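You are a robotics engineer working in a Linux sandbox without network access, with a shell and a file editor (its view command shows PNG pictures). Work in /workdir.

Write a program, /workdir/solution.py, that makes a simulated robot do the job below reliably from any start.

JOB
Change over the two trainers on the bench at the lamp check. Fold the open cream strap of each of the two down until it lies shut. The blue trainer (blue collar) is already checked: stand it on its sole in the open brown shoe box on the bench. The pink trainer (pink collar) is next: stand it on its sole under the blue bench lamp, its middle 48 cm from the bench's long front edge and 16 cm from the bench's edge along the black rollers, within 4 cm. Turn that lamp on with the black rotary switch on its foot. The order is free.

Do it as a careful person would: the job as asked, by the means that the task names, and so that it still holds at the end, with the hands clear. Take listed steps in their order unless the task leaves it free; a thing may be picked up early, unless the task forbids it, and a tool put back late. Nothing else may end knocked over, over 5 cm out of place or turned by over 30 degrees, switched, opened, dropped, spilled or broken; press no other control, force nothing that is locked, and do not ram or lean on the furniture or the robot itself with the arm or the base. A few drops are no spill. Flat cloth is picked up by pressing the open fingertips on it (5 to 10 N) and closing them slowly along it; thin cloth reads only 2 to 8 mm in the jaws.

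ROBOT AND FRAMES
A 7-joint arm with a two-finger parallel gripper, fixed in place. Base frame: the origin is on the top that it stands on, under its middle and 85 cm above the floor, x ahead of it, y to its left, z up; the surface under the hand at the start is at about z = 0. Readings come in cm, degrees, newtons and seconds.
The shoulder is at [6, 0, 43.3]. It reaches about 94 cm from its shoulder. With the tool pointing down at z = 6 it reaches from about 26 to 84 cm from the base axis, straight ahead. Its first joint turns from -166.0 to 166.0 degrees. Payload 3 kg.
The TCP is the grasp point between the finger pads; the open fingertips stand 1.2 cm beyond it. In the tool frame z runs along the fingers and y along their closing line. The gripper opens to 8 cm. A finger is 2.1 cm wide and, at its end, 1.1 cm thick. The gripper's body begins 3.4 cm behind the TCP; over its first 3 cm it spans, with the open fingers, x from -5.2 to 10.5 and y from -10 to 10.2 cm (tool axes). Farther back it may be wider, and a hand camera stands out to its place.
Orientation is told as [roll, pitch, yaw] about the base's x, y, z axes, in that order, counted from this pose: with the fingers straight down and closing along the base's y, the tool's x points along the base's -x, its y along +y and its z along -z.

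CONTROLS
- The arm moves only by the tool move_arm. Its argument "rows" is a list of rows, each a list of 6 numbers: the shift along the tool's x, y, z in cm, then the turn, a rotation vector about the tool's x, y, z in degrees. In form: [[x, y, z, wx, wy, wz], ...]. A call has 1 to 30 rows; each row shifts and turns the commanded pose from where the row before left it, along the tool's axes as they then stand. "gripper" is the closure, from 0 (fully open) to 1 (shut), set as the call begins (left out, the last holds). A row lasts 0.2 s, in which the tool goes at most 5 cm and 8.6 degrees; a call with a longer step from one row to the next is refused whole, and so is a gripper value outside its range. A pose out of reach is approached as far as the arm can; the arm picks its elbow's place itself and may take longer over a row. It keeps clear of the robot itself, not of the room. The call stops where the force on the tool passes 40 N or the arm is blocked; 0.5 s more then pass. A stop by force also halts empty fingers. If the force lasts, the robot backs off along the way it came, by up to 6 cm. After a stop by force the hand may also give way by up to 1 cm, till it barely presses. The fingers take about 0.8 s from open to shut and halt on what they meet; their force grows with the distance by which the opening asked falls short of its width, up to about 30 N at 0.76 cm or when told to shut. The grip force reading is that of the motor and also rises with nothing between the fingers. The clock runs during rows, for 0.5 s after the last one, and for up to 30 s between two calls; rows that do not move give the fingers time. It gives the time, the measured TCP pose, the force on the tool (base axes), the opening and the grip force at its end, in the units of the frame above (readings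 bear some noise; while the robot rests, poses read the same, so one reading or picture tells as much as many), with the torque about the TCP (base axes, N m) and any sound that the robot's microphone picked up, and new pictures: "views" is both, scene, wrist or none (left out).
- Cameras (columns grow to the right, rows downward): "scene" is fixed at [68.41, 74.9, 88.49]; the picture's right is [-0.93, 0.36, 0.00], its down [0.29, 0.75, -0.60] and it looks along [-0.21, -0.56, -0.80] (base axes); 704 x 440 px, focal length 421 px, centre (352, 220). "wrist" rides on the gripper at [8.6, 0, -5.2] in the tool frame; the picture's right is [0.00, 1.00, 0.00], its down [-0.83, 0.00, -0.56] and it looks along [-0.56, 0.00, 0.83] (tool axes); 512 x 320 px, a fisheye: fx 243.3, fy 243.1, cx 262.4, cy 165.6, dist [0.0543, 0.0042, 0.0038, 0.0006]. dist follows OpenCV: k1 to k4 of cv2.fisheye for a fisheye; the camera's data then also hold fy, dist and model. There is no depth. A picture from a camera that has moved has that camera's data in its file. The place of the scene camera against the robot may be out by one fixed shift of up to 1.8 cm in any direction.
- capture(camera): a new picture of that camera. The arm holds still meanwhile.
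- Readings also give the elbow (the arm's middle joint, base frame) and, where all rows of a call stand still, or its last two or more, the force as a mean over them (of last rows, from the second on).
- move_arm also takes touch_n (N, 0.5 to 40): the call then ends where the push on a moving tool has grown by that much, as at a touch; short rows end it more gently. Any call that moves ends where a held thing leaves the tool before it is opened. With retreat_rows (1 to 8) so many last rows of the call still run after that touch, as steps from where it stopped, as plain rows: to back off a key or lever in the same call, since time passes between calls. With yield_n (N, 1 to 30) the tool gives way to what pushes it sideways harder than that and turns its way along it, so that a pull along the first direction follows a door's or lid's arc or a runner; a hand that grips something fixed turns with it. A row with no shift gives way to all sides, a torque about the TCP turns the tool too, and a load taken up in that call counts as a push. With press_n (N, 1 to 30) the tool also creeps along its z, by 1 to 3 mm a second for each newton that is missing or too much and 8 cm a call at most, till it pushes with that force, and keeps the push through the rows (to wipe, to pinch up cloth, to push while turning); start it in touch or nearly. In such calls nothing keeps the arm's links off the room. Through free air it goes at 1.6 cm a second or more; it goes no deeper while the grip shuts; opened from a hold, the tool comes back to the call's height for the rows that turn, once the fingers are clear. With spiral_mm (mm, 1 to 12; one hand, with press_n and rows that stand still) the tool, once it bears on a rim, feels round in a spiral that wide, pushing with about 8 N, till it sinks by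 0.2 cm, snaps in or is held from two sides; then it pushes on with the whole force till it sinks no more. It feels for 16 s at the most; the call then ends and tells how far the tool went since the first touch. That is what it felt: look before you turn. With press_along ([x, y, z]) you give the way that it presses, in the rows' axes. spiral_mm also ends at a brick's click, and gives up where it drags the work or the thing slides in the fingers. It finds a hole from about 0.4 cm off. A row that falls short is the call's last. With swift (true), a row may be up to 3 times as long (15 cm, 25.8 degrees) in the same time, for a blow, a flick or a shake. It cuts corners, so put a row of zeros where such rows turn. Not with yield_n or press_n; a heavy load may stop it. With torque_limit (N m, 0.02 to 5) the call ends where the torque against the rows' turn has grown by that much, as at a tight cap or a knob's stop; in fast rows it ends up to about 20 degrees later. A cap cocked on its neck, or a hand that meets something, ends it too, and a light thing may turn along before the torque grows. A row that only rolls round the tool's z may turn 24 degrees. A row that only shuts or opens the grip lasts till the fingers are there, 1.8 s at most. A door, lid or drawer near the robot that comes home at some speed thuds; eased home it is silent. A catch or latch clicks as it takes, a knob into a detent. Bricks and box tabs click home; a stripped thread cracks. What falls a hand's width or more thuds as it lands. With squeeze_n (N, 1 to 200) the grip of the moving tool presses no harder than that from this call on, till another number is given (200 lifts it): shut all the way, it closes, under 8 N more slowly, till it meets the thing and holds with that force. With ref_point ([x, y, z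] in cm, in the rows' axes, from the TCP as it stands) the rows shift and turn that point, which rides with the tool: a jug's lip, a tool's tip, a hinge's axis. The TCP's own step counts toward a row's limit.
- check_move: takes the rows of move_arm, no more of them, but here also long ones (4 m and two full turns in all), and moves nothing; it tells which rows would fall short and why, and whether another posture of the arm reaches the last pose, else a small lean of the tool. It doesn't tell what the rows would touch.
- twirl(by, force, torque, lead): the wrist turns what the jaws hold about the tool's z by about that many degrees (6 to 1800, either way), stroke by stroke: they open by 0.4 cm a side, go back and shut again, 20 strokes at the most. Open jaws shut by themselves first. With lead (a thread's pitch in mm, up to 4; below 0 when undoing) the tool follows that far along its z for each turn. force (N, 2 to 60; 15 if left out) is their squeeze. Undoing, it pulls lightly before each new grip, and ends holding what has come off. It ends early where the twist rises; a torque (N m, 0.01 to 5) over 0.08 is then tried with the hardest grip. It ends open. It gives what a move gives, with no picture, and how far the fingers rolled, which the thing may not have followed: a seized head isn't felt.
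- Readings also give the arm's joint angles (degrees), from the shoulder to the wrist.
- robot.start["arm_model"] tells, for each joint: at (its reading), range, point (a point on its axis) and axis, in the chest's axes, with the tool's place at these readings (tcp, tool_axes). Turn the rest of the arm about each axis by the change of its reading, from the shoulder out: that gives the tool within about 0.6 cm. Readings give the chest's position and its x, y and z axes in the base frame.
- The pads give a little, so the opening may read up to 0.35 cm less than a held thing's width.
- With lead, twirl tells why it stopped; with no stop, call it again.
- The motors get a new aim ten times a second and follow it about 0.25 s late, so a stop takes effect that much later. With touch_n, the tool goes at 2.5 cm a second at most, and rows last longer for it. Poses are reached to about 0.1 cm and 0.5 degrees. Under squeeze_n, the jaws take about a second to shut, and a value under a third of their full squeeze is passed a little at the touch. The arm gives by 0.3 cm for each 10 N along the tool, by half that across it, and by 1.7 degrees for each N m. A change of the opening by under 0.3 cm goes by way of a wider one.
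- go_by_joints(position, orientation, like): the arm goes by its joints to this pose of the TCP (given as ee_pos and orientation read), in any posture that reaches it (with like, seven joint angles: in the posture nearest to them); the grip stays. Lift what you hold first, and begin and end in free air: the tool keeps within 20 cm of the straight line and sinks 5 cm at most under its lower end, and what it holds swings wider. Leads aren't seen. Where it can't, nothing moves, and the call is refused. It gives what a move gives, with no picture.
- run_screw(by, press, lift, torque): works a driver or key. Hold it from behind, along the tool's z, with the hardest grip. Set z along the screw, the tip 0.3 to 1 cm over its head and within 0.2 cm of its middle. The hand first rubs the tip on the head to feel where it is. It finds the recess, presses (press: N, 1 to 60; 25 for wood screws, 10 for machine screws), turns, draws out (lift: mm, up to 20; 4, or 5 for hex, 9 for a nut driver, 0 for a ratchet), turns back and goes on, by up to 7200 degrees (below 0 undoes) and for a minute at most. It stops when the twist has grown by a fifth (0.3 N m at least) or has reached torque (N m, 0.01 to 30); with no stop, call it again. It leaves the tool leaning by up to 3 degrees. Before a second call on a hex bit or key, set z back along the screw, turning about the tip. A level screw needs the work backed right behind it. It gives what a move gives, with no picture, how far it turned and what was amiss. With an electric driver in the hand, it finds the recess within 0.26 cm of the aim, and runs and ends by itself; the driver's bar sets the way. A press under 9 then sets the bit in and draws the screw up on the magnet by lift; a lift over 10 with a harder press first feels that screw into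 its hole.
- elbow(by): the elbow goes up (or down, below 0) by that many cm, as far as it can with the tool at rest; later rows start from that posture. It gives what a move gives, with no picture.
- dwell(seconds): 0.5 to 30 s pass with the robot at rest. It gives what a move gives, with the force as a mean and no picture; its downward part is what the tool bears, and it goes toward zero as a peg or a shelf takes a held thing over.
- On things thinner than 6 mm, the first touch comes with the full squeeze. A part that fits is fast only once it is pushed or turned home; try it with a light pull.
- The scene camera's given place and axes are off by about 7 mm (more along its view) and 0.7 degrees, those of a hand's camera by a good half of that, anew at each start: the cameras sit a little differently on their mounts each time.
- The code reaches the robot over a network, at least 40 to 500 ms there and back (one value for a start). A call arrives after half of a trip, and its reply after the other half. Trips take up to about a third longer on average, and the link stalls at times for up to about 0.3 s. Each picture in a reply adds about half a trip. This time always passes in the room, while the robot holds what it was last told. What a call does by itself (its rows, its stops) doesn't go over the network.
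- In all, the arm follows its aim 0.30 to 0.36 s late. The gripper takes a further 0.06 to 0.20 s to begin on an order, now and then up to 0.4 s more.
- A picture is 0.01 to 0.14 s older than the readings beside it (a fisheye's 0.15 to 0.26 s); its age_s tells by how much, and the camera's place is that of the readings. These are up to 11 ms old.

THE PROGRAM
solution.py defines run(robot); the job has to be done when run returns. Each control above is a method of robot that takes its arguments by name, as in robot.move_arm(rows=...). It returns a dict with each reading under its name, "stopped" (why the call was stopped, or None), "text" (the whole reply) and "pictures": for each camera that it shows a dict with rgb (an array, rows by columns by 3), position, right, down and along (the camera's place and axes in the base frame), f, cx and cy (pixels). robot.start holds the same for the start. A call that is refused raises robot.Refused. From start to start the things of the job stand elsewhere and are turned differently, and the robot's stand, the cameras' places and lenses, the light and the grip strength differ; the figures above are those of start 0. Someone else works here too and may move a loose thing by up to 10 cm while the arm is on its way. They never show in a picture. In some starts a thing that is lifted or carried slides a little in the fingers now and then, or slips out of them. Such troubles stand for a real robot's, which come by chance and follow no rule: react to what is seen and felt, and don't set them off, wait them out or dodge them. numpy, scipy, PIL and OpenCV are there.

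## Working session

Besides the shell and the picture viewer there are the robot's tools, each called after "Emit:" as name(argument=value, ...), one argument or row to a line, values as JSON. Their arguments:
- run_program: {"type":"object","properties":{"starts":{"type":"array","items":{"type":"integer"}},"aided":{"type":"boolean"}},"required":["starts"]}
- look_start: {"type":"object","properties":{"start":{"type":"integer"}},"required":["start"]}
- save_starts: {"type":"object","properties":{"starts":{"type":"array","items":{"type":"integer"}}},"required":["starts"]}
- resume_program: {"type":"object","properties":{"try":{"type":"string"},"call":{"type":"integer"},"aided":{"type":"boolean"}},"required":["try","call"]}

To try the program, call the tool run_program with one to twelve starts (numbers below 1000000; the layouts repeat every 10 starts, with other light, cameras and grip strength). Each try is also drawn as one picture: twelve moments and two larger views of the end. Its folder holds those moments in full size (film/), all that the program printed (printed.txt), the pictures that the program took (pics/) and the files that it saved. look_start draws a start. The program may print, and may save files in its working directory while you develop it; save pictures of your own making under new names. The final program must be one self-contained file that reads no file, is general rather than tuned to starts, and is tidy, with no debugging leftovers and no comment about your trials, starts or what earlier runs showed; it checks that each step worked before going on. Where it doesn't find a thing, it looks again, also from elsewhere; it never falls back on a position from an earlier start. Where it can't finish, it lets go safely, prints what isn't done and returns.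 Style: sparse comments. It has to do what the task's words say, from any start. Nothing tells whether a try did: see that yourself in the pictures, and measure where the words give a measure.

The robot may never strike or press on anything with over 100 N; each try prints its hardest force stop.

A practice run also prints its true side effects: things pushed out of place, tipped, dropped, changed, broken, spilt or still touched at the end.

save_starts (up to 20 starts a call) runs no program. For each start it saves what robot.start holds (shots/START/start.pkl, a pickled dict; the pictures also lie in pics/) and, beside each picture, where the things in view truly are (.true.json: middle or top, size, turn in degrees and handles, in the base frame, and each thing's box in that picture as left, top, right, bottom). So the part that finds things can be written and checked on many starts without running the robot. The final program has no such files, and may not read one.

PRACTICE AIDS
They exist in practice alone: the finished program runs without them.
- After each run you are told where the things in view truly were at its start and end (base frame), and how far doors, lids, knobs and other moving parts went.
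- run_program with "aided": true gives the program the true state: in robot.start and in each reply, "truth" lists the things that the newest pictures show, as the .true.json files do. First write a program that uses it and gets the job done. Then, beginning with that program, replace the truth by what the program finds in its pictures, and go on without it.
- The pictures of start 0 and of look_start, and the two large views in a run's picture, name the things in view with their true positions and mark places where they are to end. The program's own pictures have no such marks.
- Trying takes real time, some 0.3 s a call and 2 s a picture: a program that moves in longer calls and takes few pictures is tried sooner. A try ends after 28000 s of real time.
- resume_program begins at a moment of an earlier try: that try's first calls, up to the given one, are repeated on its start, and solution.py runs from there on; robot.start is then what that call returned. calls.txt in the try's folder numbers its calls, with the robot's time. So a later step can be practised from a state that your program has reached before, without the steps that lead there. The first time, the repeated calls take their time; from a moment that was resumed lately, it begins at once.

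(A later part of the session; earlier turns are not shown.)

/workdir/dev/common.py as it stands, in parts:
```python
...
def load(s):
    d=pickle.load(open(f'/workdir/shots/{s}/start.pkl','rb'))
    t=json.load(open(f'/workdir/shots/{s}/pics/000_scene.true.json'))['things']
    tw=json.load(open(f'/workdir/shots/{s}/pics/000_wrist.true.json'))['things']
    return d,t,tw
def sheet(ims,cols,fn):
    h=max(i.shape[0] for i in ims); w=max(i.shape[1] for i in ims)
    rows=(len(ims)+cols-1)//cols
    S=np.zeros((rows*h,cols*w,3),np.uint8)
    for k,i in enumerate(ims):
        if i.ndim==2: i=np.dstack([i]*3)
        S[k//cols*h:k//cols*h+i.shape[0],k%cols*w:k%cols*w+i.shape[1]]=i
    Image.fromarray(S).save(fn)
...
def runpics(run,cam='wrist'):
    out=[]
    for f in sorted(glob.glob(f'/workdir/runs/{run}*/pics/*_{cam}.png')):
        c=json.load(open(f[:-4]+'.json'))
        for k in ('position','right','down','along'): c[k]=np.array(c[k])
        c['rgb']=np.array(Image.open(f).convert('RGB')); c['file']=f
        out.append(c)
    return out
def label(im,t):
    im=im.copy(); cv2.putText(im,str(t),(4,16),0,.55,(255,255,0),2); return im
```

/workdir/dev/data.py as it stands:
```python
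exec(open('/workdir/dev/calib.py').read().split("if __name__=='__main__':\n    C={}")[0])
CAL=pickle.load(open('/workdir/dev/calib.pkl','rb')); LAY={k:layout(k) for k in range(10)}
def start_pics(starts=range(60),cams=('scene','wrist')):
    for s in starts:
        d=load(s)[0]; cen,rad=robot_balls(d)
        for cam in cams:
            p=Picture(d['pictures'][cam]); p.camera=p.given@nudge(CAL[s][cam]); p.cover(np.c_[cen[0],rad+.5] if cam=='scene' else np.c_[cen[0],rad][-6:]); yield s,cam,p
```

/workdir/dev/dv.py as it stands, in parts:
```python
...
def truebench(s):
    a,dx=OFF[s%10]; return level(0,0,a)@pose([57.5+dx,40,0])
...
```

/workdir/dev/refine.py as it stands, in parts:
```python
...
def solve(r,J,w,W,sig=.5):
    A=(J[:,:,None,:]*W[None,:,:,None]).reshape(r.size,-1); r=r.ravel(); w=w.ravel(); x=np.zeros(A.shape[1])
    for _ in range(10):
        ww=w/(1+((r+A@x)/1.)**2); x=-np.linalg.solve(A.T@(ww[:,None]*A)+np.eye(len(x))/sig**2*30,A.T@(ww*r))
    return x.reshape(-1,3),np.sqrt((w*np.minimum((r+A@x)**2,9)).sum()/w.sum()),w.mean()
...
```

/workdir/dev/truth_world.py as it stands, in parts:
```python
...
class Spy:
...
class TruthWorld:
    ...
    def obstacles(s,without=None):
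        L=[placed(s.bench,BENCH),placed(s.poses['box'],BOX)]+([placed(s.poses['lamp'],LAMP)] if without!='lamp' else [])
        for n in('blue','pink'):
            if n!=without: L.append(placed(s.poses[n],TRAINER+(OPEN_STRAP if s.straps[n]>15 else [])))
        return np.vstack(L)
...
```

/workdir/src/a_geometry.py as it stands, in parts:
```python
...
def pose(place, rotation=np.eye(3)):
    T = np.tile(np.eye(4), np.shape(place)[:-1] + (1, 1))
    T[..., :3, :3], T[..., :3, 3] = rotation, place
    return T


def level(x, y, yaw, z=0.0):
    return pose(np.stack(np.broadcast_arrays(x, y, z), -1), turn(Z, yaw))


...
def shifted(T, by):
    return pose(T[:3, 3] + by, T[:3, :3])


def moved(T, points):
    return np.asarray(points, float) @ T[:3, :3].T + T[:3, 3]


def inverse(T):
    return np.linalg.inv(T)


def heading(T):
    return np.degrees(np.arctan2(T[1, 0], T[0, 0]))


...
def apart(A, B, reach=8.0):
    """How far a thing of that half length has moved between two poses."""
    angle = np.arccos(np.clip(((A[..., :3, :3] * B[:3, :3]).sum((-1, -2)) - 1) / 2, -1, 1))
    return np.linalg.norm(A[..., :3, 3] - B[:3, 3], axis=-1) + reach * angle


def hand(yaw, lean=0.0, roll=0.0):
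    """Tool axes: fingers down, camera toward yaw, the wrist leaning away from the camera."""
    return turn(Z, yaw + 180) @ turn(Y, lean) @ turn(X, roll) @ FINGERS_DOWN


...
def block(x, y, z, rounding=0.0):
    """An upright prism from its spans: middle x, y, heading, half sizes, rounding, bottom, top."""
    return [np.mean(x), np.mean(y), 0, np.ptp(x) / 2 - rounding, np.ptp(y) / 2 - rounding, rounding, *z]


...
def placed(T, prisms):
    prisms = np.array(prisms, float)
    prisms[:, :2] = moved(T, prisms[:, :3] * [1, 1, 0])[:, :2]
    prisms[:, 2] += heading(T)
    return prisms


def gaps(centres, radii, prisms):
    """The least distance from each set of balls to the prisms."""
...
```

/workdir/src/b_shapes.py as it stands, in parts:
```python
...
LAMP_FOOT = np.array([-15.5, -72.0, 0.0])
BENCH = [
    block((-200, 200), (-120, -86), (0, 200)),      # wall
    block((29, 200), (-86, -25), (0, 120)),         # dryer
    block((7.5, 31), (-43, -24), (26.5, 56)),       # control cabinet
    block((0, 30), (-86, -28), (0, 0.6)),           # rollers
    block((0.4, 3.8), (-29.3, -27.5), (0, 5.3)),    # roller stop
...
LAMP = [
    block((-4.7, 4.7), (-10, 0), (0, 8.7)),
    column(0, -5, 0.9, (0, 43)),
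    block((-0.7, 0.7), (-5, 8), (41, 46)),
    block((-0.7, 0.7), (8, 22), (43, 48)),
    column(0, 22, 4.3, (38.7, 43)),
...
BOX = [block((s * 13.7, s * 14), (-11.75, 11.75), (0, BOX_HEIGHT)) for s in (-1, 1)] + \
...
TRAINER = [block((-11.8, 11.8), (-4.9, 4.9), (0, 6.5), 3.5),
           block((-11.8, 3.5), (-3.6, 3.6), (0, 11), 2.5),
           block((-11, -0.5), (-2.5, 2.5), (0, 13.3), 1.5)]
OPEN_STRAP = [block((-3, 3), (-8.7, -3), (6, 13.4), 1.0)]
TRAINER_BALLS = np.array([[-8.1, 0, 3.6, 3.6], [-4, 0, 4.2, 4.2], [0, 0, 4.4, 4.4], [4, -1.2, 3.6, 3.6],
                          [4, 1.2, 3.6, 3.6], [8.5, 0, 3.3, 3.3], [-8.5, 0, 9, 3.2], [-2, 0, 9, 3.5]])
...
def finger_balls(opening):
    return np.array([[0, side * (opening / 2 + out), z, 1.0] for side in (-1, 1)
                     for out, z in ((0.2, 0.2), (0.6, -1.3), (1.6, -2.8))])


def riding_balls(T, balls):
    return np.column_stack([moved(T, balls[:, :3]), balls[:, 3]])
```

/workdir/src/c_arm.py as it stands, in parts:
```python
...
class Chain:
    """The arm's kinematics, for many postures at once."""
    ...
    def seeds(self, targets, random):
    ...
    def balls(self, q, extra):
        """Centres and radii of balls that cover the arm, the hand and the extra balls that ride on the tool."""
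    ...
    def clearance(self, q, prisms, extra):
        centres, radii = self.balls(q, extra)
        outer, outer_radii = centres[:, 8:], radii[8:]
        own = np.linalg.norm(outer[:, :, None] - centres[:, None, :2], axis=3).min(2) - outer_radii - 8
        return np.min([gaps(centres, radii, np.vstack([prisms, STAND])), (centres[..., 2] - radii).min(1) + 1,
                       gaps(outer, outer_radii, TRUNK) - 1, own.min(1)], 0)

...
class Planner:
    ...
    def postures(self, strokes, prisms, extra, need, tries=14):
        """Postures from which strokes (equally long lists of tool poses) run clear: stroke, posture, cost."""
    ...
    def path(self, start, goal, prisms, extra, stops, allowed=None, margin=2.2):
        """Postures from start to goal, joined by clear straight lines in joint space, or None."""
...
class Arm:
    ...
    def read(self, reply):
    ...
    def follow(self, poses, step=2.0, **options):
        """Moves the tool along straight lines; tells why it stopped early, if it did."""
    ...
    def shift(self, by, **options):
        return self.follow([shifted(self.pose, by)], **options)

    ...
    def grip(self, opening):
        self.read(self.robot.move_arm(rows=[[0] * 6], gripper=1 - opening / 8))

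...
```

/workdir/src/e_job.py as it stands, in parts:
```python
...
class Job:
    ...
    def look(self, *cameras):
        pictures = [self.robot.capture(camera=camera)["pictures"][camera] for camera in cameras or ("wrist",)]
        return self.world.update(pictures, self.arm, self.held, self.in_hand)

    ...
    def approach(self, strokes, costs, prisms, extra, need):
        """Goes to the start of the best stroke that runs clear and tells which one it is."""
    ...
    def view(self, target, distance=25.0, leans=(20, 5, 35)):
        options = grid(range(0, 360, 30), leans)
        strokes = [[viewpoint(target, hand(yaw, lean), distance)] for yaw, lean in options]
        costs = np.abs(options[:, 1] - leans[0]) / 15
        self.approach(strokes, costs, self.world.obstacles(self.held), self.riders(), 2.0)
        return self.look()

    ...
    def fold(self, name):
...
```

```bash
cd /workdir; cut -c1-220 runs/005_start10/log.txt | head -30; echo; cut -c1-220 runs/006_start10/log.txt | head -40; python - <<'E'
import sys; sys.path.insert(0,'dev')
from common import *
P=runpics('004')+runpics('005')
sheet([label(p['rgb'],p['file'][-35:]) for p in P[:9]],3,'viz/a.png'); print(len(P))
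E
```

```text
go [49.6 29.4 11.3] -> [49.53 29.39 11.25] [-0.3, -0.1, 40.9] q [ 26.6  32.2   6.  129.5 -10.8  18.6   1.1] F [0.5, -0.2, 0.0] w 8.01 t 36.8  
go [53.9 31.4 16. ] -> [53.57 31.63 16.03] [0.1, 0.0, 38.3] q [ 25.2  30.1   7.9 121.8  -8.   28.5   0.7] F [0.0, 0.5, -0.1] w 8.01 t 38.3  
go [53.9 31.4  5. ] -> [54.17 31.18 11.58] [-0.1, -0.1, 38.4] q [ 25.8  36.4   6.4 119.6  -9.4  24.3   1.1] F [-0.1, -0.9, 0.1] w 8.01 t 41.8 stopped in row 14: the force on the tool changed by as much as was asked; the 
PROBE -10 0 10.4 True
go [53.9 31.4 16. ] -> [53.66 31.31 15.74] [0.4, 0.0, 37.5] q [ 24.7  30.4   8.  121.9  -7.8  28.2   0.9] F [0.2, -0.2, -0.2] w 8.01 t 42.9  
go [52.7 30.4 16. ] -> [52.76 30.43 16.16] [-0.1, -0.2, 38.0] q [ 24.6  28.4   7.8 124.8  -8.3  27.1   0.9] F [-0.5, -0.1, 0.4] w 8.01 t 44.1  
go [52.7 30.4  5. ] -> [52.99 30.43  7.93] [-0.1, -0.2, 38.0] q [ 26.5  40.4   5.3 120.4 -10.5  19.4   2.3] F [-0.8, -1.1, 1.3] w 8.01 t 49.5 stopped in row 23: the force on the tool changed by as much as was asked; the 
PROBE -8.5 0 6.7 True
go [52.7 30.4 16. ] -> [52.72 30.14 15.9 ] [0.3, 0.4, 38.0] q [ 23.9  28.6   8.3 124.7  -8.1  27.6   0.4] F [-0.1, 0.1, -0.6] w 8.01 t 50.8  
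go [51.5 29.5 16. ] -> [51.45 29.64 16.07] [-0.1, -0.2, 38.0] q [ 24.3  26.8   8.  128.1  -8.6  25.4   1.3] F [0.6, 0.0, 0.0] w 8.01 t 51.9  
go [51.5 29.5  5. ] -> [51.49 29.81  7.92] [-0.2, 0.0, 38.0] q [ 26.8  38.9   5.1 123.7 -11.1  17.8   3.3] F [0.2, -0.7, -0.2] w 8.01 t 57.2 stopped in row 23: the force on the tool changed by as much as was asked; the c
PROBE -7 0 6.7 True
go [51.5 29.5 16. ] -> [51.41 29.58 16.04] [-0.2, 0.1, 38.0] q [ 24.2  26.8   8.1 128.   -8.8  25.8   1.3] F [-0.6, -0.4, -0.5] w 8.01 t 58.5  
go [50.3 28.6 16. ] -> [50.35 28.46 16.  ] [0.3, 0.2, 38.0] q [ 23.1  25.3   8.6 130.9  -8.1  24.5   0.3] F [-0.3, -0.3, 0.8] w 8.01 t 59.6  
go [50.3 28.6  5. ] -> [50.43 28.5   8.42] [0.0, -0.1, 38.1] q [ 25.9  36.8   5.2 127.2 -11.   16.3   2.6] F [-0.1, -0.4, 0.0] w 8.01 t 64.7 stopped in row 22: the force on the tool changed by as much as was asked; the c
PROBE -5.5 0 7.2 True
go [50.3 28.6 16. ] -> [50.15 28.22 15.84] [0.0, -0.2, 38.0] q [ 23.2  25.2   8.3 131.7  -8.7  23.4   0.7] F [-0.5, 0.7, 0.2] w 8.01 t 66.0  
go [49.2 27.7 16. ] -> [49.24 27.83 16.14] [-0.1, 0.3, 38.1] q [ 23.3  23.7   8.4 133.4  -8.7  23.6   1. ] F [-0.1, 0.4, 0.5] w 8.01 t 67.2  
go [49.2 27.7  5. ] -> [49.3  28.01  9.88] [0.1, 0.0, 38.1] q [ 25.4  33.5   5.8 130.5 -11.1  16.4   2.9] F [0.2, -1.0, 1.6] w 8.01 t 71.6 stopped in row 18: the force on the tool changed by as much as was asked; the com
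PROBE -4 0 8.7 True
go [49.2 27.7 16. ] -> [48.87 27.61 16.12] [0.1, -0.1, 38.0] q [ 22.9  23.3   8.7 134.5  -8.8  22.5   1. ] F [-0.6, 0.4, 0.3] w 8.01 t 72.9  
go [48.  26.7 16. ] -> [48.21 26.78 16.  ] [0.1, -0.1, 38.0] q [ 22.4  22.4   8.7 136.6  -8.9  21.4   0.7] F [1.1, -0.5, 0.6] w 8.01 t 74.0  
go [48.  26.7  5. ] -> [48.26 26.66  9.88] [0.1, -0.1, 38.0] q [ 24.8  32.2   5.6 133.6 -11.5  14.5   2.6] F [-1.1, 0.1, 1.6] w 8.01 t 78.2 stopped in row 18: the force on the tool changed by as much as was asked; the co
PROBE -2.5 0 8.7 True
go [48.  26.7 16. ] -> [47.87 26.93 15.84] [-0.1, 0.2, 38.1] q [ 22.9  22.5   8.6 136.7  -9.3  21.5   1.4] F [0.9, 0.0, -0.9] w 8.01 t 79.5  
go [46.8 25.8 16. ] -> [46.86 25.86 16.14] [-0.1, 0.2, 38.1] q [ 22.2  20.5   8.8 139.5  -9.   20.6   0.8] F [0.7, 0.4, 0.1] w 8.01 t 80.5  
go [46.8 25.8  5. ] -> [46.81 25.68  9.86] [0.1, -0.3, 38.1] q [ 24.8  30.8   5.2 137.1 -12.2  12.3   3.1] F [0.2, -0.7, 1.0] w 8.01 t 84.9 stopped in row 18: the force on the tool changed by as much as was asked; the co
PROBE -1 0 8.7 True
go [46.8 25.8 16. ] -> [46.59 26.02 15.94] [-0.1, 0.3, 38.0] q [ 22.4  20.8   8.8 139.7  -9.4  20.3   1.5] F [-0.6, -0.1, -0.3] w 8.01 t 86.2  
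go [45.2 24.6 13.5] -> [45.35 24.61 13.43] [0.0, -0.3, 38.0] q [ 22.7  23.2   7.3 142.4 -11.1  14.6   2.1] F [0.3, -0.3, 0.3] w 8.01 t 87.2  

go [49.6 29.4 18.3] -> [49.73 29.54 18.22] [-0.2, -0.2, 40.9] q [ 24.3  22.1   9.  131.6  -8.1  26.5  -1. ] F [0.4, -0.2, 0.0] w 8.01 t 37.0  
go [55.1 32.3 15.5] -> [55.19 32.36 15.47] [0.1, 0.2, 38.1] q [ 25.3  32.9   7.7 117.7  -8.1  30.1   0.7] F [0.6, -1.1, 0.0] w 0.0 t 40.3  
go [55.1 32.3  5. ] -> [54.98 32.11 11.57] [-0.1, 0.0, 38.1] q [ 26.2  37.7   6.5 116.8  -9.3  25.9   1.6] F [0.1, 1.0, 1.3] w 0.0 t 43.3 stopped in row 12: the force on the tool changed by as much as was asked; the comm
PROBE -11.5 0 10.4 True
go [55.1 32.3 15.5] -> [54.95 32.24 15.51] [0.1, 0.0, 38.1] q [ 25.2  32.5   7.7 118.4  -8.2  29.6   0.8] F [0.6, 0.0, -0.2] w 0.0 t 44.5  
go [53.9 31.5 15.5] -> [53.95 31.58 15.59] [0.1, 0.0, 38.1] q [ 25.   31.    7.8 121.1  -8.2  28.4   0.9] F [-0.4, -0.2, 0.4] w 0.0 t 45.5  
go [53.9 31.5  5. ] -> [53.99 31.5  12.55] [0.1, 0.1, 38.1] q [ 25.6  35.2   7.  119.8  -9.1  25.5   1.4] F [-0.3, -1.1, 0.4] w 0.0 t 48.3 stopped in row 10: the force on the tool changed by as much as was asked; the com
PROBE -10 0 11.4 True
go [53.9 31.5 15.5] -> [53.77 31.41 15.46] [0.1, -0.1, 38.0] q [ 24.9  30.9   7.8 121.6  -8.3  27.8   1. ] F [0.3, -0.3, -0.3] w 0.0 t 49.4  
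go [52.7 30.5 15.5] -> [52.82 30.53 15.48] [0.1, -0.2, 38.1] q [ 24.5  29.4   7.9 124.4  -8.4  26.4   0.8] F [0.3, -0.7, 0.2] w 0.0 t 50.5  
go [52.7 30.5  5. ] -> [52.72 30.61 12.09] [0.1, -0.2, 38.1] q [ 25.4  34.2   6.8 123.1  -9.4  23.1   1.7] F [0.7, -0.1, -0.1] w 0.0 t 53.3 stopped in row 11: the force on the tool changed by as much as was asked; the co
PROBE -8.5 0 10.9 True
go [52.7 30.5 15.5] -> [52.7  30.29 15.46] [0.0, 0.1, 37.6] q [ 24.6  29.3   7.7 124.7  -8.5  26.7   1.3] F [-0.2, 0.1, 1.3] w 0.0 t 54.4  
go [51.5 29.6 15.5] -> [51.51 29.73 15.49] [-0.1, 0.2, 38.1] q [ 24.5  27.8   7.8 127.4  -8.7  25.5   1.2] F [0.3, 0.8, -0.5] w 0.0 t 55.5  
go [51.5 29.6  5. ] -> [51.63 29.8   9.82] [0.1, -0.3, 38.1] q [ 25.8  36.2   6.1 124.8 -10.3  19.2   2.3] F [-0.5, -0.5, 1.0] w 0.0 t 59.7 stopped in row 17: the force on the tool changed by as much as was asked; the co
PROBE -7 0 8.6 True
go [51.5 29.6 15.5] -> [51.58 29.47 15.47] [0.0, 0.2, 38.1] q [ 24.1  27.7   8.  127.5  -8.8  25.5   1. ] F [0.1, -0.1, -0.5] w 0.0 t 61.0  
go [50.3 28.7 15.5] -> [50.41 28.67 15.56] [0.0, 0.2, 38.1] q [ 23.8  26.1   8.  130.4  -8.8  24.1   1. ] F [0.7, -0.7, -0.2] w 0.0 t 62.1  
go [50.3 28.7  5. ] -> [50.34 28.85 10.09] [-0.3, -0.2, 38.1] q [ 26.1  34.3   5.5 128.2 -11.1  17.7   3.2] F [1.3, 0.2, 0.6] w 0.0 t 66.0 stopped in row 16: the force on the tool changed by as much as was asked; the com
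PROBE -5.5 0 8.9 True
go [50.3 28.7 15.5] -> [50.42 28.47 15.3 ] [0.1, -0.2, 38.1] q [ 23.3  26.3   8.3 130.8  -9.   23.2   0.9] F [-0.9, -0.1, 0.8] w 0.0 t 67.4  
go [49.2 27.8 15.5] -> [49.12 28.03 15.59] [0.0, 0.2, 37.7] q [ 23.6  24.6   8.3 133.3  -8.9  22.7   1.7] F [-0.5, -0.1, -0.9] w 0.0 t 68.5  
go [49.2 27.8  5. ] -> [49.03 28.07 12.48] [0.1, 0.2, 37.7] q [ 24.6  29.3   7.  132.2 -10.2  19.2   2.7] F [1.1, 1.1, 1.4] w 0.0 t 71.4 stopped in row 11: the force on the tool changed by as much as was asked; the comma
PROBE -4 0 11.3 True
go [49.2 27.8 15.5] -> [49.24 27.77 15.57] [0.0, -0.1, 38.2] q [ 23.   24.5   8.5 133.6  -9.1  22.4   1. ] F [-0.3, 0.1, 0.9] w 0.0 t 72.5  
go [48.  26.8 15.5] -> [48.02 26.84 15.58] [0.0, -0.2, 38.2] q [ 22.8  23.    8.5 136.6  -9.2  20.7   1. ] F [0.4, -0.6, -1.0] w 0.0 t 73.6  
go [48.  26.8  5. ] -> [47.9  26.79 14.5 ] [0.0, -0.1, 38.2] q [ 23.2  24.5   7.9 136.5  -9.8  19.4   1.5] F [-1.0, 0.5, 0.6] w 0.0 t 75.3 stopped in row 5: the force on the tool changed by as much as was asked; the comm
PROBE -2.5 0 13.3 True
go [48.  26.8 15.5] -> [47.92 26.85 15.45] [-0.1, 0.2, 37.7] q [ 23.1  23.1   8.3 136.5  -9.3  21.1   1.7] F [0.3, 0.8, 0.7] w 0.0 t 76.4  
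go [46.8 25.9 15.5] -> [46.74 25.94 15.42] [0.0, -0.2, 38.2] q [ 22.6  21.6   8.4 139.6  -9.4  19.1   1.1] F [-0.7, 0.0, 0.5] w 0.0 t 77.5  
go [46.8 25.9  5. ] -> [46.68 25.84 14.36] [0.0, -0.1, 38.1] q [ 23.   23.2   7.7 139.4 -10.1  17.7   1.6] F [-1.0, 0.2, 0.5] w 0.0 t 79.2 stopped in row 5: the force on the tool changed by as much as was asked; the comm
PROBE -1 0 13.2 True
go [46.8 25.9 15.5] -> [46.95 25.87 15.49] [0.0, -0.1, 38.2] q [ 22.4  21.6   8.4 139.3  -9.4  19.4   0.9] F [0.7, -0.4, -0.2] w 0.0 t 80.4  
go [45.2 24.7 13.5] -> [45.27 24.64 13.6 ] [-0.2, 0.3, 37.7] q [ 23.3  22.9   6.9 142.2 -10.8  15.6   2.5] F [0.2, 0.5, 0.5] w 0.0 t 81.4  
go [45.2 24.7  5. ] -> [45.2  24.65 11.84] [-0.1, 0.4, 37.6] q [ 24.3  25.8   5.8 141.4 -11.7  13.5   3.3] F [0.3, -0.5, 0.2] w 0.0 t 83.6 stopped in row 7: the force on the tool changed by as much as was asked; the comm
PROBE 1 0 10.6 True
go [45.2 24.7 13.5] -> [45.24 24.75 13.59] [0.0, -0.1, 38.1] q [ 23.   22.9   7.2 142.4 -10.9  15.    2.1] F [0.2, 0.3, 0.5] w 0.0 t 84.7  
go [43.6 23.5 13.5] -> [43.64 23.58 13.49] [0.0, -0.2, 38.1] q [ 23.   21.3   6.9 146.  -11.3  12.8   2.2] F [-0.4, 0.2, -0.4] w 0.0 t 85.7  
go [43.6 23.5  5. ] -> [43.57 23.36  9.92] [0.0, -0.1, 38.1] q [ 25.3  27.7   4.  144.2 -13.1   8.2   3.7] F [0.3, -0.2, 0.3] w 0.0 t 88.7 stopped in row 11: the force on the tool changed by as much as was asked; the com
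PROBE 3 0 8.7 True
17
```

View /workdir/viz/a.png

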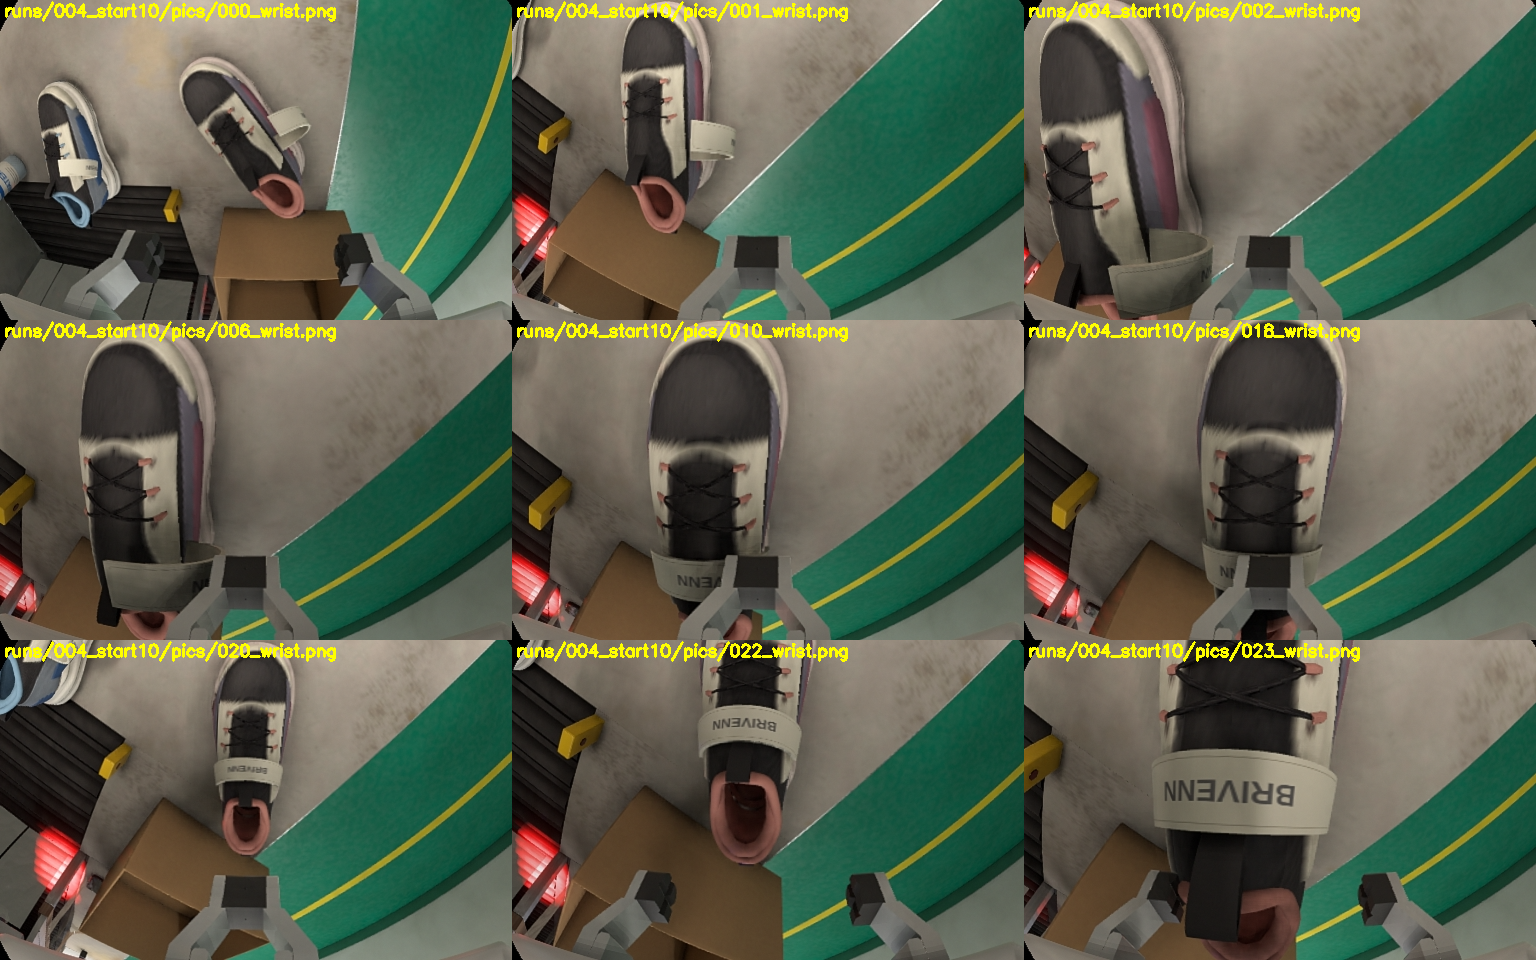

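```bash
cd /workdir; python - <<'E'
s=open('src/b_shapes.py').read()
s=s.replace("block((7.5, 31), (-43, -24), (26.5, 56)),       # control cabinet","block((7.7, 31), (-43, -26.7), (26.5, 56)),     # control cabinet\n    block((9.5, 21), (-27, -24), (32, 44.5)),       # its knobs")
open('src/b_shapes.py','w').write(s)
E
cat > dev/t_grasp.py <<'E'
exec(open('/workdir/dev/data.py').read())
import time
G=[(-6.8,8.7,0),(-6,9.1,9),(-5.2,9.6,18),(-5.2,9.9,26)]
def ways(lean):
    W=[[[0,0,9],[0,0,3.5]],[[-4,0,7.5],[0,0,3.5]],[[3.5,0,7.5],[0,0,3.5]],[[0,0,5.7],[0,0,3]],[[-7,0,5],[0,0,3]],[[0,6,4.5],[0,0,3.3]],[[0,-6,4.5],[0,0,3.3]]]
    if lean>=15: W+=[[[-9,0,1],[-4,0,.7]]]
    else: W+=[[[-9,0,2.8],[0,0,2.3]]]
    return W
def test(s,Tb,Tp,Tx):
    d=D[s]; P=Planner(Chain(d)); B=truebench(s)
    obs=np.vstack([placed(B,BENCH),placed(B@pose(LAMP_FOOT),LAMP),placed(Tx,BOX),placed(Tp,TRAINER+OPEN_STRAP)])
    line=''
    for roll in(0,-12,12):
        for x,z,lean in G:
            g=pose([x,0,z],hand(0,lean,roll))
            st=[[Tb@shifted(g,w) for w in(*f,[0,0,0],[0,0,1.2])] for f in ways(lean)]
            i,q,c=P.postures(st,obs,finger_balls(8),.6,14)
            line+=f' {c.min():4.1f}/{i[c.argmin()]}' if len(i) else '      -'
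        line+=' |'
    line+=' box'
    for x,z,lean in G:
        g=pose([x,0,z],hand(0,lean,0))
        st=[[shifted(Tx@level(0,0,yaw,.4)@level(0,.08*th,th)@g,z*Z) for z in np.linspace(17,0,5)] for yaw in(0,180) for th in(0,-12,12,-22,22)]
        i,q,c=P.postures(st,obs,np.vstack([finger_balls(7),riding_balls(inverse(g),TRAINER_BALLS)]),.6,20)
        line+=f' {c.min():4.1f}/{i[c.argmin()]}' if len(i) else '      -'
    return line
D={s:load(s)[0] for s in range(10)}
for s in range(10):
    L={n:T for _,T,n in LAY[s]}; print(s,test(s,L[BLUE],L[PINK],L[BROWN]),flush=True)
r=np.random.default_rng(0)
for k in range(24):
    s=[0,1,4,8][k%4]; B=truebench(s); b=r.uniform([-18,-52,0],[-10,-35,360]); x=r.uniform([12,-15,0],[19.5,-8,180])
    print(s,test(s,B@level(*b),B@level(-15,-13,0),B@level(*x)),b.round(),x.round(),flush=True)
E
export OMP_NUM_THREADS=1; time python dev/t_grasp.py
```

```text
0   0.5/6  0.5/6      -      - |  0.8/6  0.5/6  2.8/3      - |  0.9/6  0.8/6  2.8/0      - | box  2.2/5  2.3/5  2.4/5  2.9/5
1       -      -      -      - |  1.3/7  2.4/7  2.8/7      - |      -      -      -      - | box  2.3/0  2.3/0  2.5/0  2.7/0
2       -  3.7/6  3.1/5  4.0/6 |  6.2/4  3.0/5  3.4/6  4.5/3 |  2.7/5  3.5/5  4.7/5  3.4/6 | box  2.8/1  2.8/1  2.9/1  3.2/1
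3       -  5.4/3  3.2/6  3.1/3 |      -  5.1/5  3.1/6  3.4/3 |  3.3/5  4.7/1  3.8/1  3.5/6 | box  2.3/0  2.3/0  2.5/0  2.7/0
4   3.5/7      -      -  2.7/5 |  3.6/4  3.1/6  2.9/6  3.1/3 |      -      -      -  2.7/6 | box  2.5/5  2.5/5  3.0/8  3.3/5
5   0.8/3  0.1/4  0.2/1  0.2/6 |  1.0/4  0.5/1  0.4/7  0.4/0 |  0.2/7  0.1/0  0.0/0  0.0/0 | box  2.2/5  2.3/5  2.3/5  2.9/5
6   1.0/3  0.2/1  0.2/4  0.2/6 |  2.0/5  1.0/7  0.4/7  0.4/1 |  0.4/7  0.2/7  0.1/1  0.1/0 | box  2.7/5  3.5/9      -      -
7       -      -      -  3.7/3 |  0.9/6  2.3/7  2.4/1  2.1/1 |      -      -      -  3.8/7 | box  2.2/5  2.3/5  2.3/5  3.1/5
8   0.0/3  0.0/2  1.5/3      - |  0.2/3  0.3/0  0.5/3      - |  0.3/0  0.3/0  2.8/0      - | box  2.2/5  2.3/5  2.4/5  2.9/5
9       -      -      -      - |      -      -      -      - |      -      -      -      - | box      -      -      -      -
0       -      -  3.8/7  2.4/6 |      -      -  5.6/4  2.6/3 |      -  5.2/7  3.6/4  3.8/0 | box  2.2/0  2.3/0  2.5/5  2.9/5 [-13. -47.  15.] [ 12.  -9. 164.]
1   0.5/6  0.1/6  0.0/3      - |  0.8/1  0.3/0  0.2/2  1.6/3 |  0.4/6  0.4/6  1.4/3      - | box  2.3/0  2.3/0  2.4/0  2.7/0 [-13. -40. 196.] [19. -9.  0.]
4       -  3.5/7  1.4/5  1.3/0 |      -  7.2/7  3.8/6  2.7/0 |  1.2/7  1.3/1  0.4/7  0.5/7 | box  2.2/5  2.3/5  2.4/5  2.6/5 [-11. -51. 263.] [13. -9. 97.]
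8       -  4.6/7  2.5/7  2.0/6 |      -  6.3/7  4.4/3  3.0/1 |  1.5/5  2.4/3  2.6/2  4.5/0 | box  2.3/5  2.5/5  2.9/7  3.2/7 [-16. -45.  10.] [ 13. -10. 116.]
0       -      -  4.2/7  2.8/6 |      -      -  7.2/3  2.3/3 |  4.2/5  3.8/1  3.7/1  2.7/5 | box  2.2/5  2.3/5  2.4/5  2.6/5 [-13. -45. 359.] [ 19. -10. 117.]
1       -      -      -  4.0/5 |      -      -      -      - |      -      -  5.4/4  5.2/0 | box  4.3/4      -      -      - [-12. -45.  49.] [ 17. -11.  56.]
4   4.7/5  3.7/3  3.9/5  3.4/5 |  4.5/7  3.2/5  4.3/3  5.8/5 |  3.9/2  3.9/2  3.7/5  4.3/5 | box  2.2/5  2.3/5  2.3/5  3.0/7 [-14. -37. 336.] [ 15. -11.  58.]
8       -      -      -      - |  2.3/7  3.1/7      -      - |      -      -      -      - | box      -      -      -      - [-13. -46. 141.] [ 19. -13. 112.]
0   1.5/5  1.2/5  1.0/5  1.2/5 |  2.6/3  1.6/5  1.2/5  1.4/5 |  0.4/5  0.5/5  0.5/1  1.9/3 | box  2.2/0  2.3/0  2.9/0  3.6/0 [-17. -38. 283.] [14. -9. 11.]
1       -      -      -      - |  3.5/7  2.6/7  3.0/7      - |      -      -      -      - | box      -      -      -      - [-15. -49. 162.] [ 18. -13.   9.]
4       -      -  3.3/7  5.3/3 |      -      -      -      - |      -  5.3/3  4.0/5  3.1/3 | box  2.3/5  2.4/5  2.5/5  2.7/5 [-15. -49.  33.] [ 16. -13. 121.]
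8   3.2/7      -  3.5/7  3.3/7 |  0.4/2  0.6/2  0.9/2  1.1/7 |      -      -      -      - | box  2.2/5  2.3/5  2.4/5  2.6/5 [-16. -36. 131.] [ 13. -11. 167.]
0   0.7/3  0.0/2  0.0/3  2.5/3 |  0.5/2  0.2/0  0.2/3  2.3/6 |  0.7/6  0.3/1  0.3/3  2.4/2 | box  2.3/5  2.3/5  2.6/5  3.1/5 [-14. -36. 180.] [ 15. -11. 179.]
1   0.8/1  0.8/3  0.6/5  0.5/5 |  2.0/6  2.3/5  2.1/1  1.2/4 |  0.0/6  0.2/7  0.3/4  0.4/4 | box  2.2/5  2.3/5  2.5/5  2.7/5 [-10. -44. 273.] [ 16. -11. 141.]
4   1.2/5  0.9/4  0.7/5  0.6/4 |  2.5/3  1.3/1  1.0/5  0.9/1 |  0.2/5  0.1/4  0.3/1  0.3/2 | box  2.2/5  2.4/5  2.5/5  2.7/5 [-15. -40. 256.] [ 19. -14. 131.]
8   0.9/2  2.0/5  2.1/7  3.1/5 |  6.0/7  4.3/5  1.6/7  1.6/1 |  0.7/0  1.1/1  1.5/7  1.6/1 | box  2.5/5  2.3/5  2.4/5  2.5/5 [-11. -36.   5.] [ 18.  -8. 172.]
0   5.3/7  4.9/5  4.4/5      - |  5.5/7  4.5/5  3.6/3  3.6/2 |      -      -      -      - | box  5.4/4      -      -      - [-17. -35. 320.] [ 18. -12.  42.]
1       -      -      -      - |  1.4/2  2.6/6      -      - |      -      -      -      - | box  2.2/5  2.3/5  2.4/5  2.7/5 [-12. -36.  96.] [ 16. -12. 168.]
4   1.3/5  0.7/4  0.3/4  0.3/4 |  2.9/6  0.9/1  0.6/1  0.5/1 |  0.4/4  0.1/3  0.1/0  0.1/3 | box  2.2/0  2.3/5  2.3/5  3.0/6 [-18. -40. 221.] [ 12. -10.   3.]
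8   3.6/7  2.2/5  3.2/7  3.8/6 |      -  4.2/5  2.5/5  2.7/3 |  0.3/5  1.1/4  2.0/7  1.3/7 | box  2.3/0  2.3/0  2.3/0  3.1/0 [-12. -43. 334.] [12. -9. 12.]
0       -  4.0/4  3.4/6  3.5/3 |      -  4.1/5  4.3/6  3.8/3 |  2.7/5  4.0/6  3.8/2  4.2/6 | box  2.5/5      -      -      - [-15. -45. 348.] [ 16. -13.  44.]
1       -      -  5.0/7  3.1/5 |      -      -      -      - |      -      -      -  4.5/3 | box  2.2/5  2.3/5  2.5/5  3.1/7 [-11. -48.  45.] [ 14. -11. 100.]
4       -      -      -      - |  2.5/6  3.4/7      -      - |      -      -      -      - | box  2.2/5  2.4/5  2.5/5  2.6/5 [-12. -42. 104.] [ 15.  -9. 113.]
8   0.7/6  0.7/6  2.9/3      - |  0.4/6  0.5/6  0.8/6      - |  2.8/6  1.5/6      -      - | box  2.3/0  2.4/0  2.3/0  2.8/0 [-10. -46. 199.] [16. -9. 26.]
real	1m11.949s
user	1m11.422s
sys	0m0.368s
```

```bash
cd /workdir; cat > dev/t_box.py <<'E'
exec(open('/workdir/dev/data.py').read())
s=9; d=load(s)[0]; ch=Chain(d); P=Planner(ch); B=truebench(s); L={n:T for _,T,n in LAY[s]}; Tx=L[BROWN]
obs=np.vstack([placed(B,BENCH),placed(B@pose(LAMP_FOOT),LAMP),placed(Tx,BOX)])
for x,z,lean in[(-6.8,8.7,0),(-5.2,9.6,18)]:
  g=pose([x,0,z],hand(0,lean,0))
  for yaw in(0,180):
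    for th in(-22,0,22):
      line=f'lean{lean} yaw{yaw} th{th}:'
      for h in(0,8,17):
        T=np.tile(shifted(Tx@level(0,0,yaw,.4)@level(0,.08*th,th)@g,h*Z),(300,1,1))
        q,ok=ch.solve(T,ch.seeds(T,P.random),40)
        if not ok.any(): line+='      unreachable      '; continue
        q=q[ok]; ex=np.vstack([finger_balls(7),riding_balls(inverse(g),TRAINER_BALLS)]); c=ch.clearance(q,obs,ex); k=c.argmax()
        cen,rad=ch.balls(q[k:k+1],ex); gg=np.array([[gaps(cen[:,i:i+1],rad[i:i+1],[p])[0] for p in obs] for i in range(len(rad))]); i,j=np.unravel_index(gg.argmin(),gg.shape)
        line+=f' n{ok.sum():3d} c{c[k]:4.1f} ball{i:2d} obs{j:2d}'
      print(line)
E
export OMP_NUM_THREADS=1; time python dev/t_box.py
```

```text
lean0 yaw0 th-22:      unreachable            unreachable            unreachable      
lean0 yaw0 th0:      unreachable            unreachable            unreachable      
lean0 yaw0 th22:      unreachable       n284 c 2.5 ball86 obs18 n284 c 3.2 ball86 obs 2
lean0 yaw180 th-22: n245 c 0.3 ball74 obs 3 n244 c-0.6 ball38 obs 2 n251 c-2.4 ball35 obs 3
lean0 yaw180 th0: n180 c-0.6 ball74 obs 3 n170 c-0.6 ball38 obs 2 n137 c-2.6 ball65 obs 3
lean0 yaw180 th22: n125 c-0.8 ball74 obs 3 n 89 c-0.8 ball74 obs 3 n 56 c-1.6 ball38 obs 3
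lean18 yaw0 th-22:      unreachable            unreachable            unreachable      
lean18 yaw0 th0:      unreachable            unreachable            unreachable      
lean18 yaw0 th22:      unreachable            unreachable            unreachable      
lean18 yaw180 th-22: n227 c 0.6 ball74 obs 3 n234 c-1.4 ball65 obs 2 n237 c-2.6 ball35 obs 3
lean18 yaw180 th0: n190 c-1.8 ball74 obs 3 n203 c-2.2 ball73 obs 3 n159 c-2.5 ball64 obs 3
lean18 yaw180 th22: n277 c-4.6 ball74 obs 3 n266 c-4.9 ball73 obs 3 n148 c-3.7 ball72 obs 3
real	0m13.665s
user	0m13.240s
sys	0m0.317s
```

Emit:
look_start(
  start=9,
)

```text
t: 0.0
ee_pos: [61.13, 27.9, 34.61]
orientation: [0.0, 0.0, 0.0]
ft_force: [-0.6, -0.7, 0.0]
wrist_torque: [0.02, 0.01, 0.0]
grip_width: 7.99
grasp_force: 0.1
joint angles: [25.6, 16.8, 1.3, 109.1, -0.5, 54.0, 27.1]
elbow: [21.44, 7.54, 71.33]
chest position: [-0.0, 0.01, 43.29]
chest axes: [[1.0, 0.0002, 0.0], [-0.0002, 1.0, 0.0], [0.0, 0.0, 1.0]]
pictures: runs/015_start9/pics/000_scene.png, runs/015_start9/pics/000_wrist.png
```

View /workdir/runs/015_start9/pics/000_scene.png

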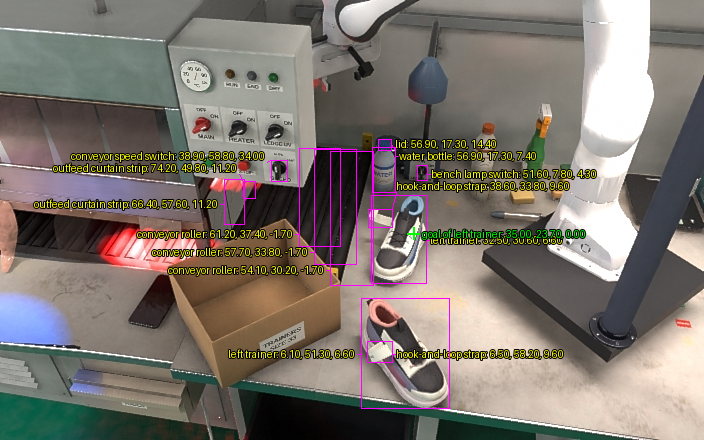

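```bash
cd /workdir; cat > dev/main3.py <<'E'
def truth_of(j,name):
    j.look('scene')
    T=[t for t in SPY.truth if t['name']=='left trainer']
    t=min(T,key=lambda t:np.linalg.norm(j.world.poses[name][:2,3]-t['centre'][:2]))
    return t
def run(robot):
    global SPY
    SPY=Spy(robot); j=Job(SPY); w=j.world; a=j.arm
    j.view(moved(w.bench,[0,-22,0]),38,(15,0,30)); j.fold('pink')
    for x,y,z,yaw,lean,roll,op in [(-1.8,0,12.6,0,0,0,6),(-1.8,0,11.8,0,0,0,6),(-2.8,0,10.6,0,0,0,8),(-2,0,12.2,90,0,0,5),(-6.8,0,8.7,0,0,0,8),(-7.3,0,9.4,0,-10,0,8),(-6,0,9.1,0,9,12,8),(-6,0,9.1,0,9,-12,8),
            (-6.5,-2.4,9.3,0,9,25,3.5),(-6.5,-2.4,9.3,0,9,-25,3.5),(-10.3,0,10.6,90,25,0,3.5)]:
        g=pose([x,y,z],hand(yaw,lean,roll)); j.look('scene'); T=w.poses['pink']
        try:
            st=[T@g@pose([0,0,-k]) for k in(8,4,0)]
            j.approach([st],[0],w.obstacles('pink'),finger_balls(op),.5)
        except Trouble as e: print(g[:3,3],e); continue
        a.grip(op); s=a.follow(st[1:],.5,touch_n=4); miss=apart(a.pose,st[2],0)
        a.grip(0); w0=a.opening; F=a.reply['ft_force']; t0=truth_of(j,'pink'); at=a.pose
        a.shift(6*Z,step=.8); t1=truth_of(j,'pink'); j.look('wrist'); w1=a.opening; up=a.pose
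        a.follow([shifted(up,[-6,0,2]),up,shifted(up,[0,-5,2]),up],4); t2=truth_of(j,'pink'); w2=a.opening
        print((x,y,z,yaw,lean,roll),'miss%.1f'%miss,'w',w0,w1,w2,'F',F,'tilt',t0['tilt'],t1['tilt'],t2['tilt'],'z',t1['foot_top_z'][0],t2['foot_top_z'][0],'yaw',round(heading(T)),t2['yaw'])
        a.follow([at],.6,touch_n=8); a.grip(op); a.follow(st[:1])
    pickle.dump(SPY.rec,open('rec.pkl','wb'))
E
cat src/a_geometry.py src/b_shapes.py src/c_arm.py src/e_job.py dev/truth_world.py dev/main3.py > solution.py
```

```text
(no output)
```

Emit:
run_program(
  starts=[10],
  aided=true,
)

```text
start 10: the program ran to its end; ended at 291 s after 175 calls; force stops 2, the hardest at 54 N; side effects: none; picture: runs/016_start10/film.png
truly, at the start (base frame, cm): hook-and-loop strap middle [46.8, 3.5, 9.6], turned to 110.1 degrees (shut 0.0, open 120.0); left trainer middle [47.3, -3.4, 6.6], turned -172.0 degrees; box top [76.8, 31.6, 0.4], turned 177.0 degrees; hook-and-loop strap middle [41.1, 31.3, 9.6], turned to 110.1 degrees (shut 0.0, open 120.0); left trainer middle [45.2, 25.7, 6.6], turned -139.0 degrees; bench lamp switch middle [42.0, -31.0, 4.3], turned to 0.0 degrees (shut 0.0, open 60.0); conveyor speed switch middle [69.1, 14.0, 34.0], turned to 0.0 degrees (shut 0.0, open 60.0); ledge lamp switch middle [69.1, 14.0, 42.5], turned to 60.0 degrees (shut 0.0, open 60.0); conveyor stop button middle [76.3, 14.0, 34.0], slid to -0.0 (shut 0.0, open 0.4); heater switch middle [76.3, 14.0, 42.5], turned to 60.0 degrees (shut 0.0, open 60.0); shoe box middle [76.8, 31.6, 7.5], turned 177.0 degrees
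truly, at the end (base frame, cm): hook-and-loop strap middle [46.8, 3.5, 9.6], turned to 110.1 degrees (shut 0.0, open 120.0); left trainer middle [47.3, -3.4, 6.6], turned -172.0 degrees; box top [76.8, 31.6, 0.4], turned 177.0 degrees; hook-and-loop strap middle [32.9, 35.3, 9.4], turned to 0.0 degrees (shut 0.0, open 120.0); left trainer middle [32.2, 35.1, 6.6], turned -147.0 degrees; bench lamp switch middle [42.0, -31.0, 4.3], turned to 0.0 degrees (shut 0.0, open 60.0); shoe box middle [76.8, 31.6, 7.5], turned 177.0 degrees
truly, parts that move: hook-and-loop strap turns from 0 (shut) to 120 (open) degrees: 110.1 at the start, 110.1 to 110.1 on the way, 110.1 at the end; hook-and-loop strap turns from 0 (shut) to 120 (open) degrees: 110.1 at the start, 110.1 to 110.1 on the way, 110.1 at the end; bench lamp switch turns from 0 (shut) to 60 (open) degrees: 0 at the start, 0 to 0 on the way, 0 at the end; conveyor speed switch turns from 0 (shut) to 60 (open) degrees: 0 at the start, 0 to 0 on the way, 0 at the end; ledge lamp switch turns from 0 (shut) to 60 (open) degrees: 60 at the start, 60 to 60 on the way, 60 at the end; conveyor stop button slides from 0 (shut) to 4 (open) mm: -0 at the start, -0 to -0 on the way, -0 at the end; heater switch turns from 0 (shut) to 60 (open) degrees: 60 at the start, 60 to 60 on the way, 60 at the end; conveyor start button slides from 0 (shut) to 4 (open) mm: -0 at the start, -0 to -0 on the way, -0 at the end
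(-1.8, 0, 12.6, 0, 0, 0) miss0.1 w 1.17 1.17 1.17 F [-0.9, -2.0, 3.1] tilt 0 0 0 z 5.9 6.0 yaw -141 -141.0
(-1.8, 0, 11.8, 0, 0, 0) miss0.2 w 1.18 0.01 0.01 F [-1.3, -3.1, 2.0] tilt 0 0 0 z 0.0 0.0 yaw -141 -135.0
(-2.8, 0, 10.6, 0, 0, 0) miss0.1 w 4.79 0.01 0.01 F [-1.6, -0.4, 9.8] tilt 0 0 0 z 0.0 0.0 yaw -135 -135.0
(-2, 0, 12.2, 90, 0, 0) miss0.1 w 1.88 1.88 1.88 F [0.6, 0.8, 3.6] tilt 1 1 1 z 5.7 5.7 yaw -135 -134.0
(-6.8, 0, 8.7, 0, 0, 0) miss0.2 w 5.6 5.6 5.6 F [0.0, 1.1, 0.3] tilt 0 0 1 z 6.0 5.9 yaw -135 -135.0
(-7.3, 0, 9.4, 0, -10, 0) miss0.0 w 5.33 5.33 5.33 F [0.4, -1.0, -0.1] tilt 0 0 0 z 6.0 6.0 yaw -134 -134.0
(-6, 0, 9.1, 0, 9, 12) miss0.2 w 5.81 5.77 5.64 F [1.5, 1.6, 1.9] tilt 1 2 13 z 5.9 2.0 yaw -134 -139.0
(-6, 0, 9.1, 0, 9, -12) miss0.1 w 5.81 5.81 0.01 F [-0.9, 0.4, 2.8] tilt 0 1 0 z 5.9 0.0 yaw -137 -143.0
(-6.5, -2.4, 9.3, 0, 9, 25) miss2.6 w 0.0 0.0 0.0 F [0.6, -0.2, 0.1] tilt 0 0 0 z 0.0 0.0 yaw -172 -172.0
(-6.5, -2.4, 9.3, 0, 9, -25) miss0.1 w 0.58 0.57 0.57 F [-0.6, 0.5, -0.2] tilt 29 30 30 z 5.1 5.0 yaw -172 -164.0
(-10.3, 0, 10.6, 90, 25, 0) miss0.1 w 2.63 2.63 2.63 F [-0.5, 0.7, 0.5] tilt 1 1 1 z 6.0 6.0 yaw -148 -146.0
```

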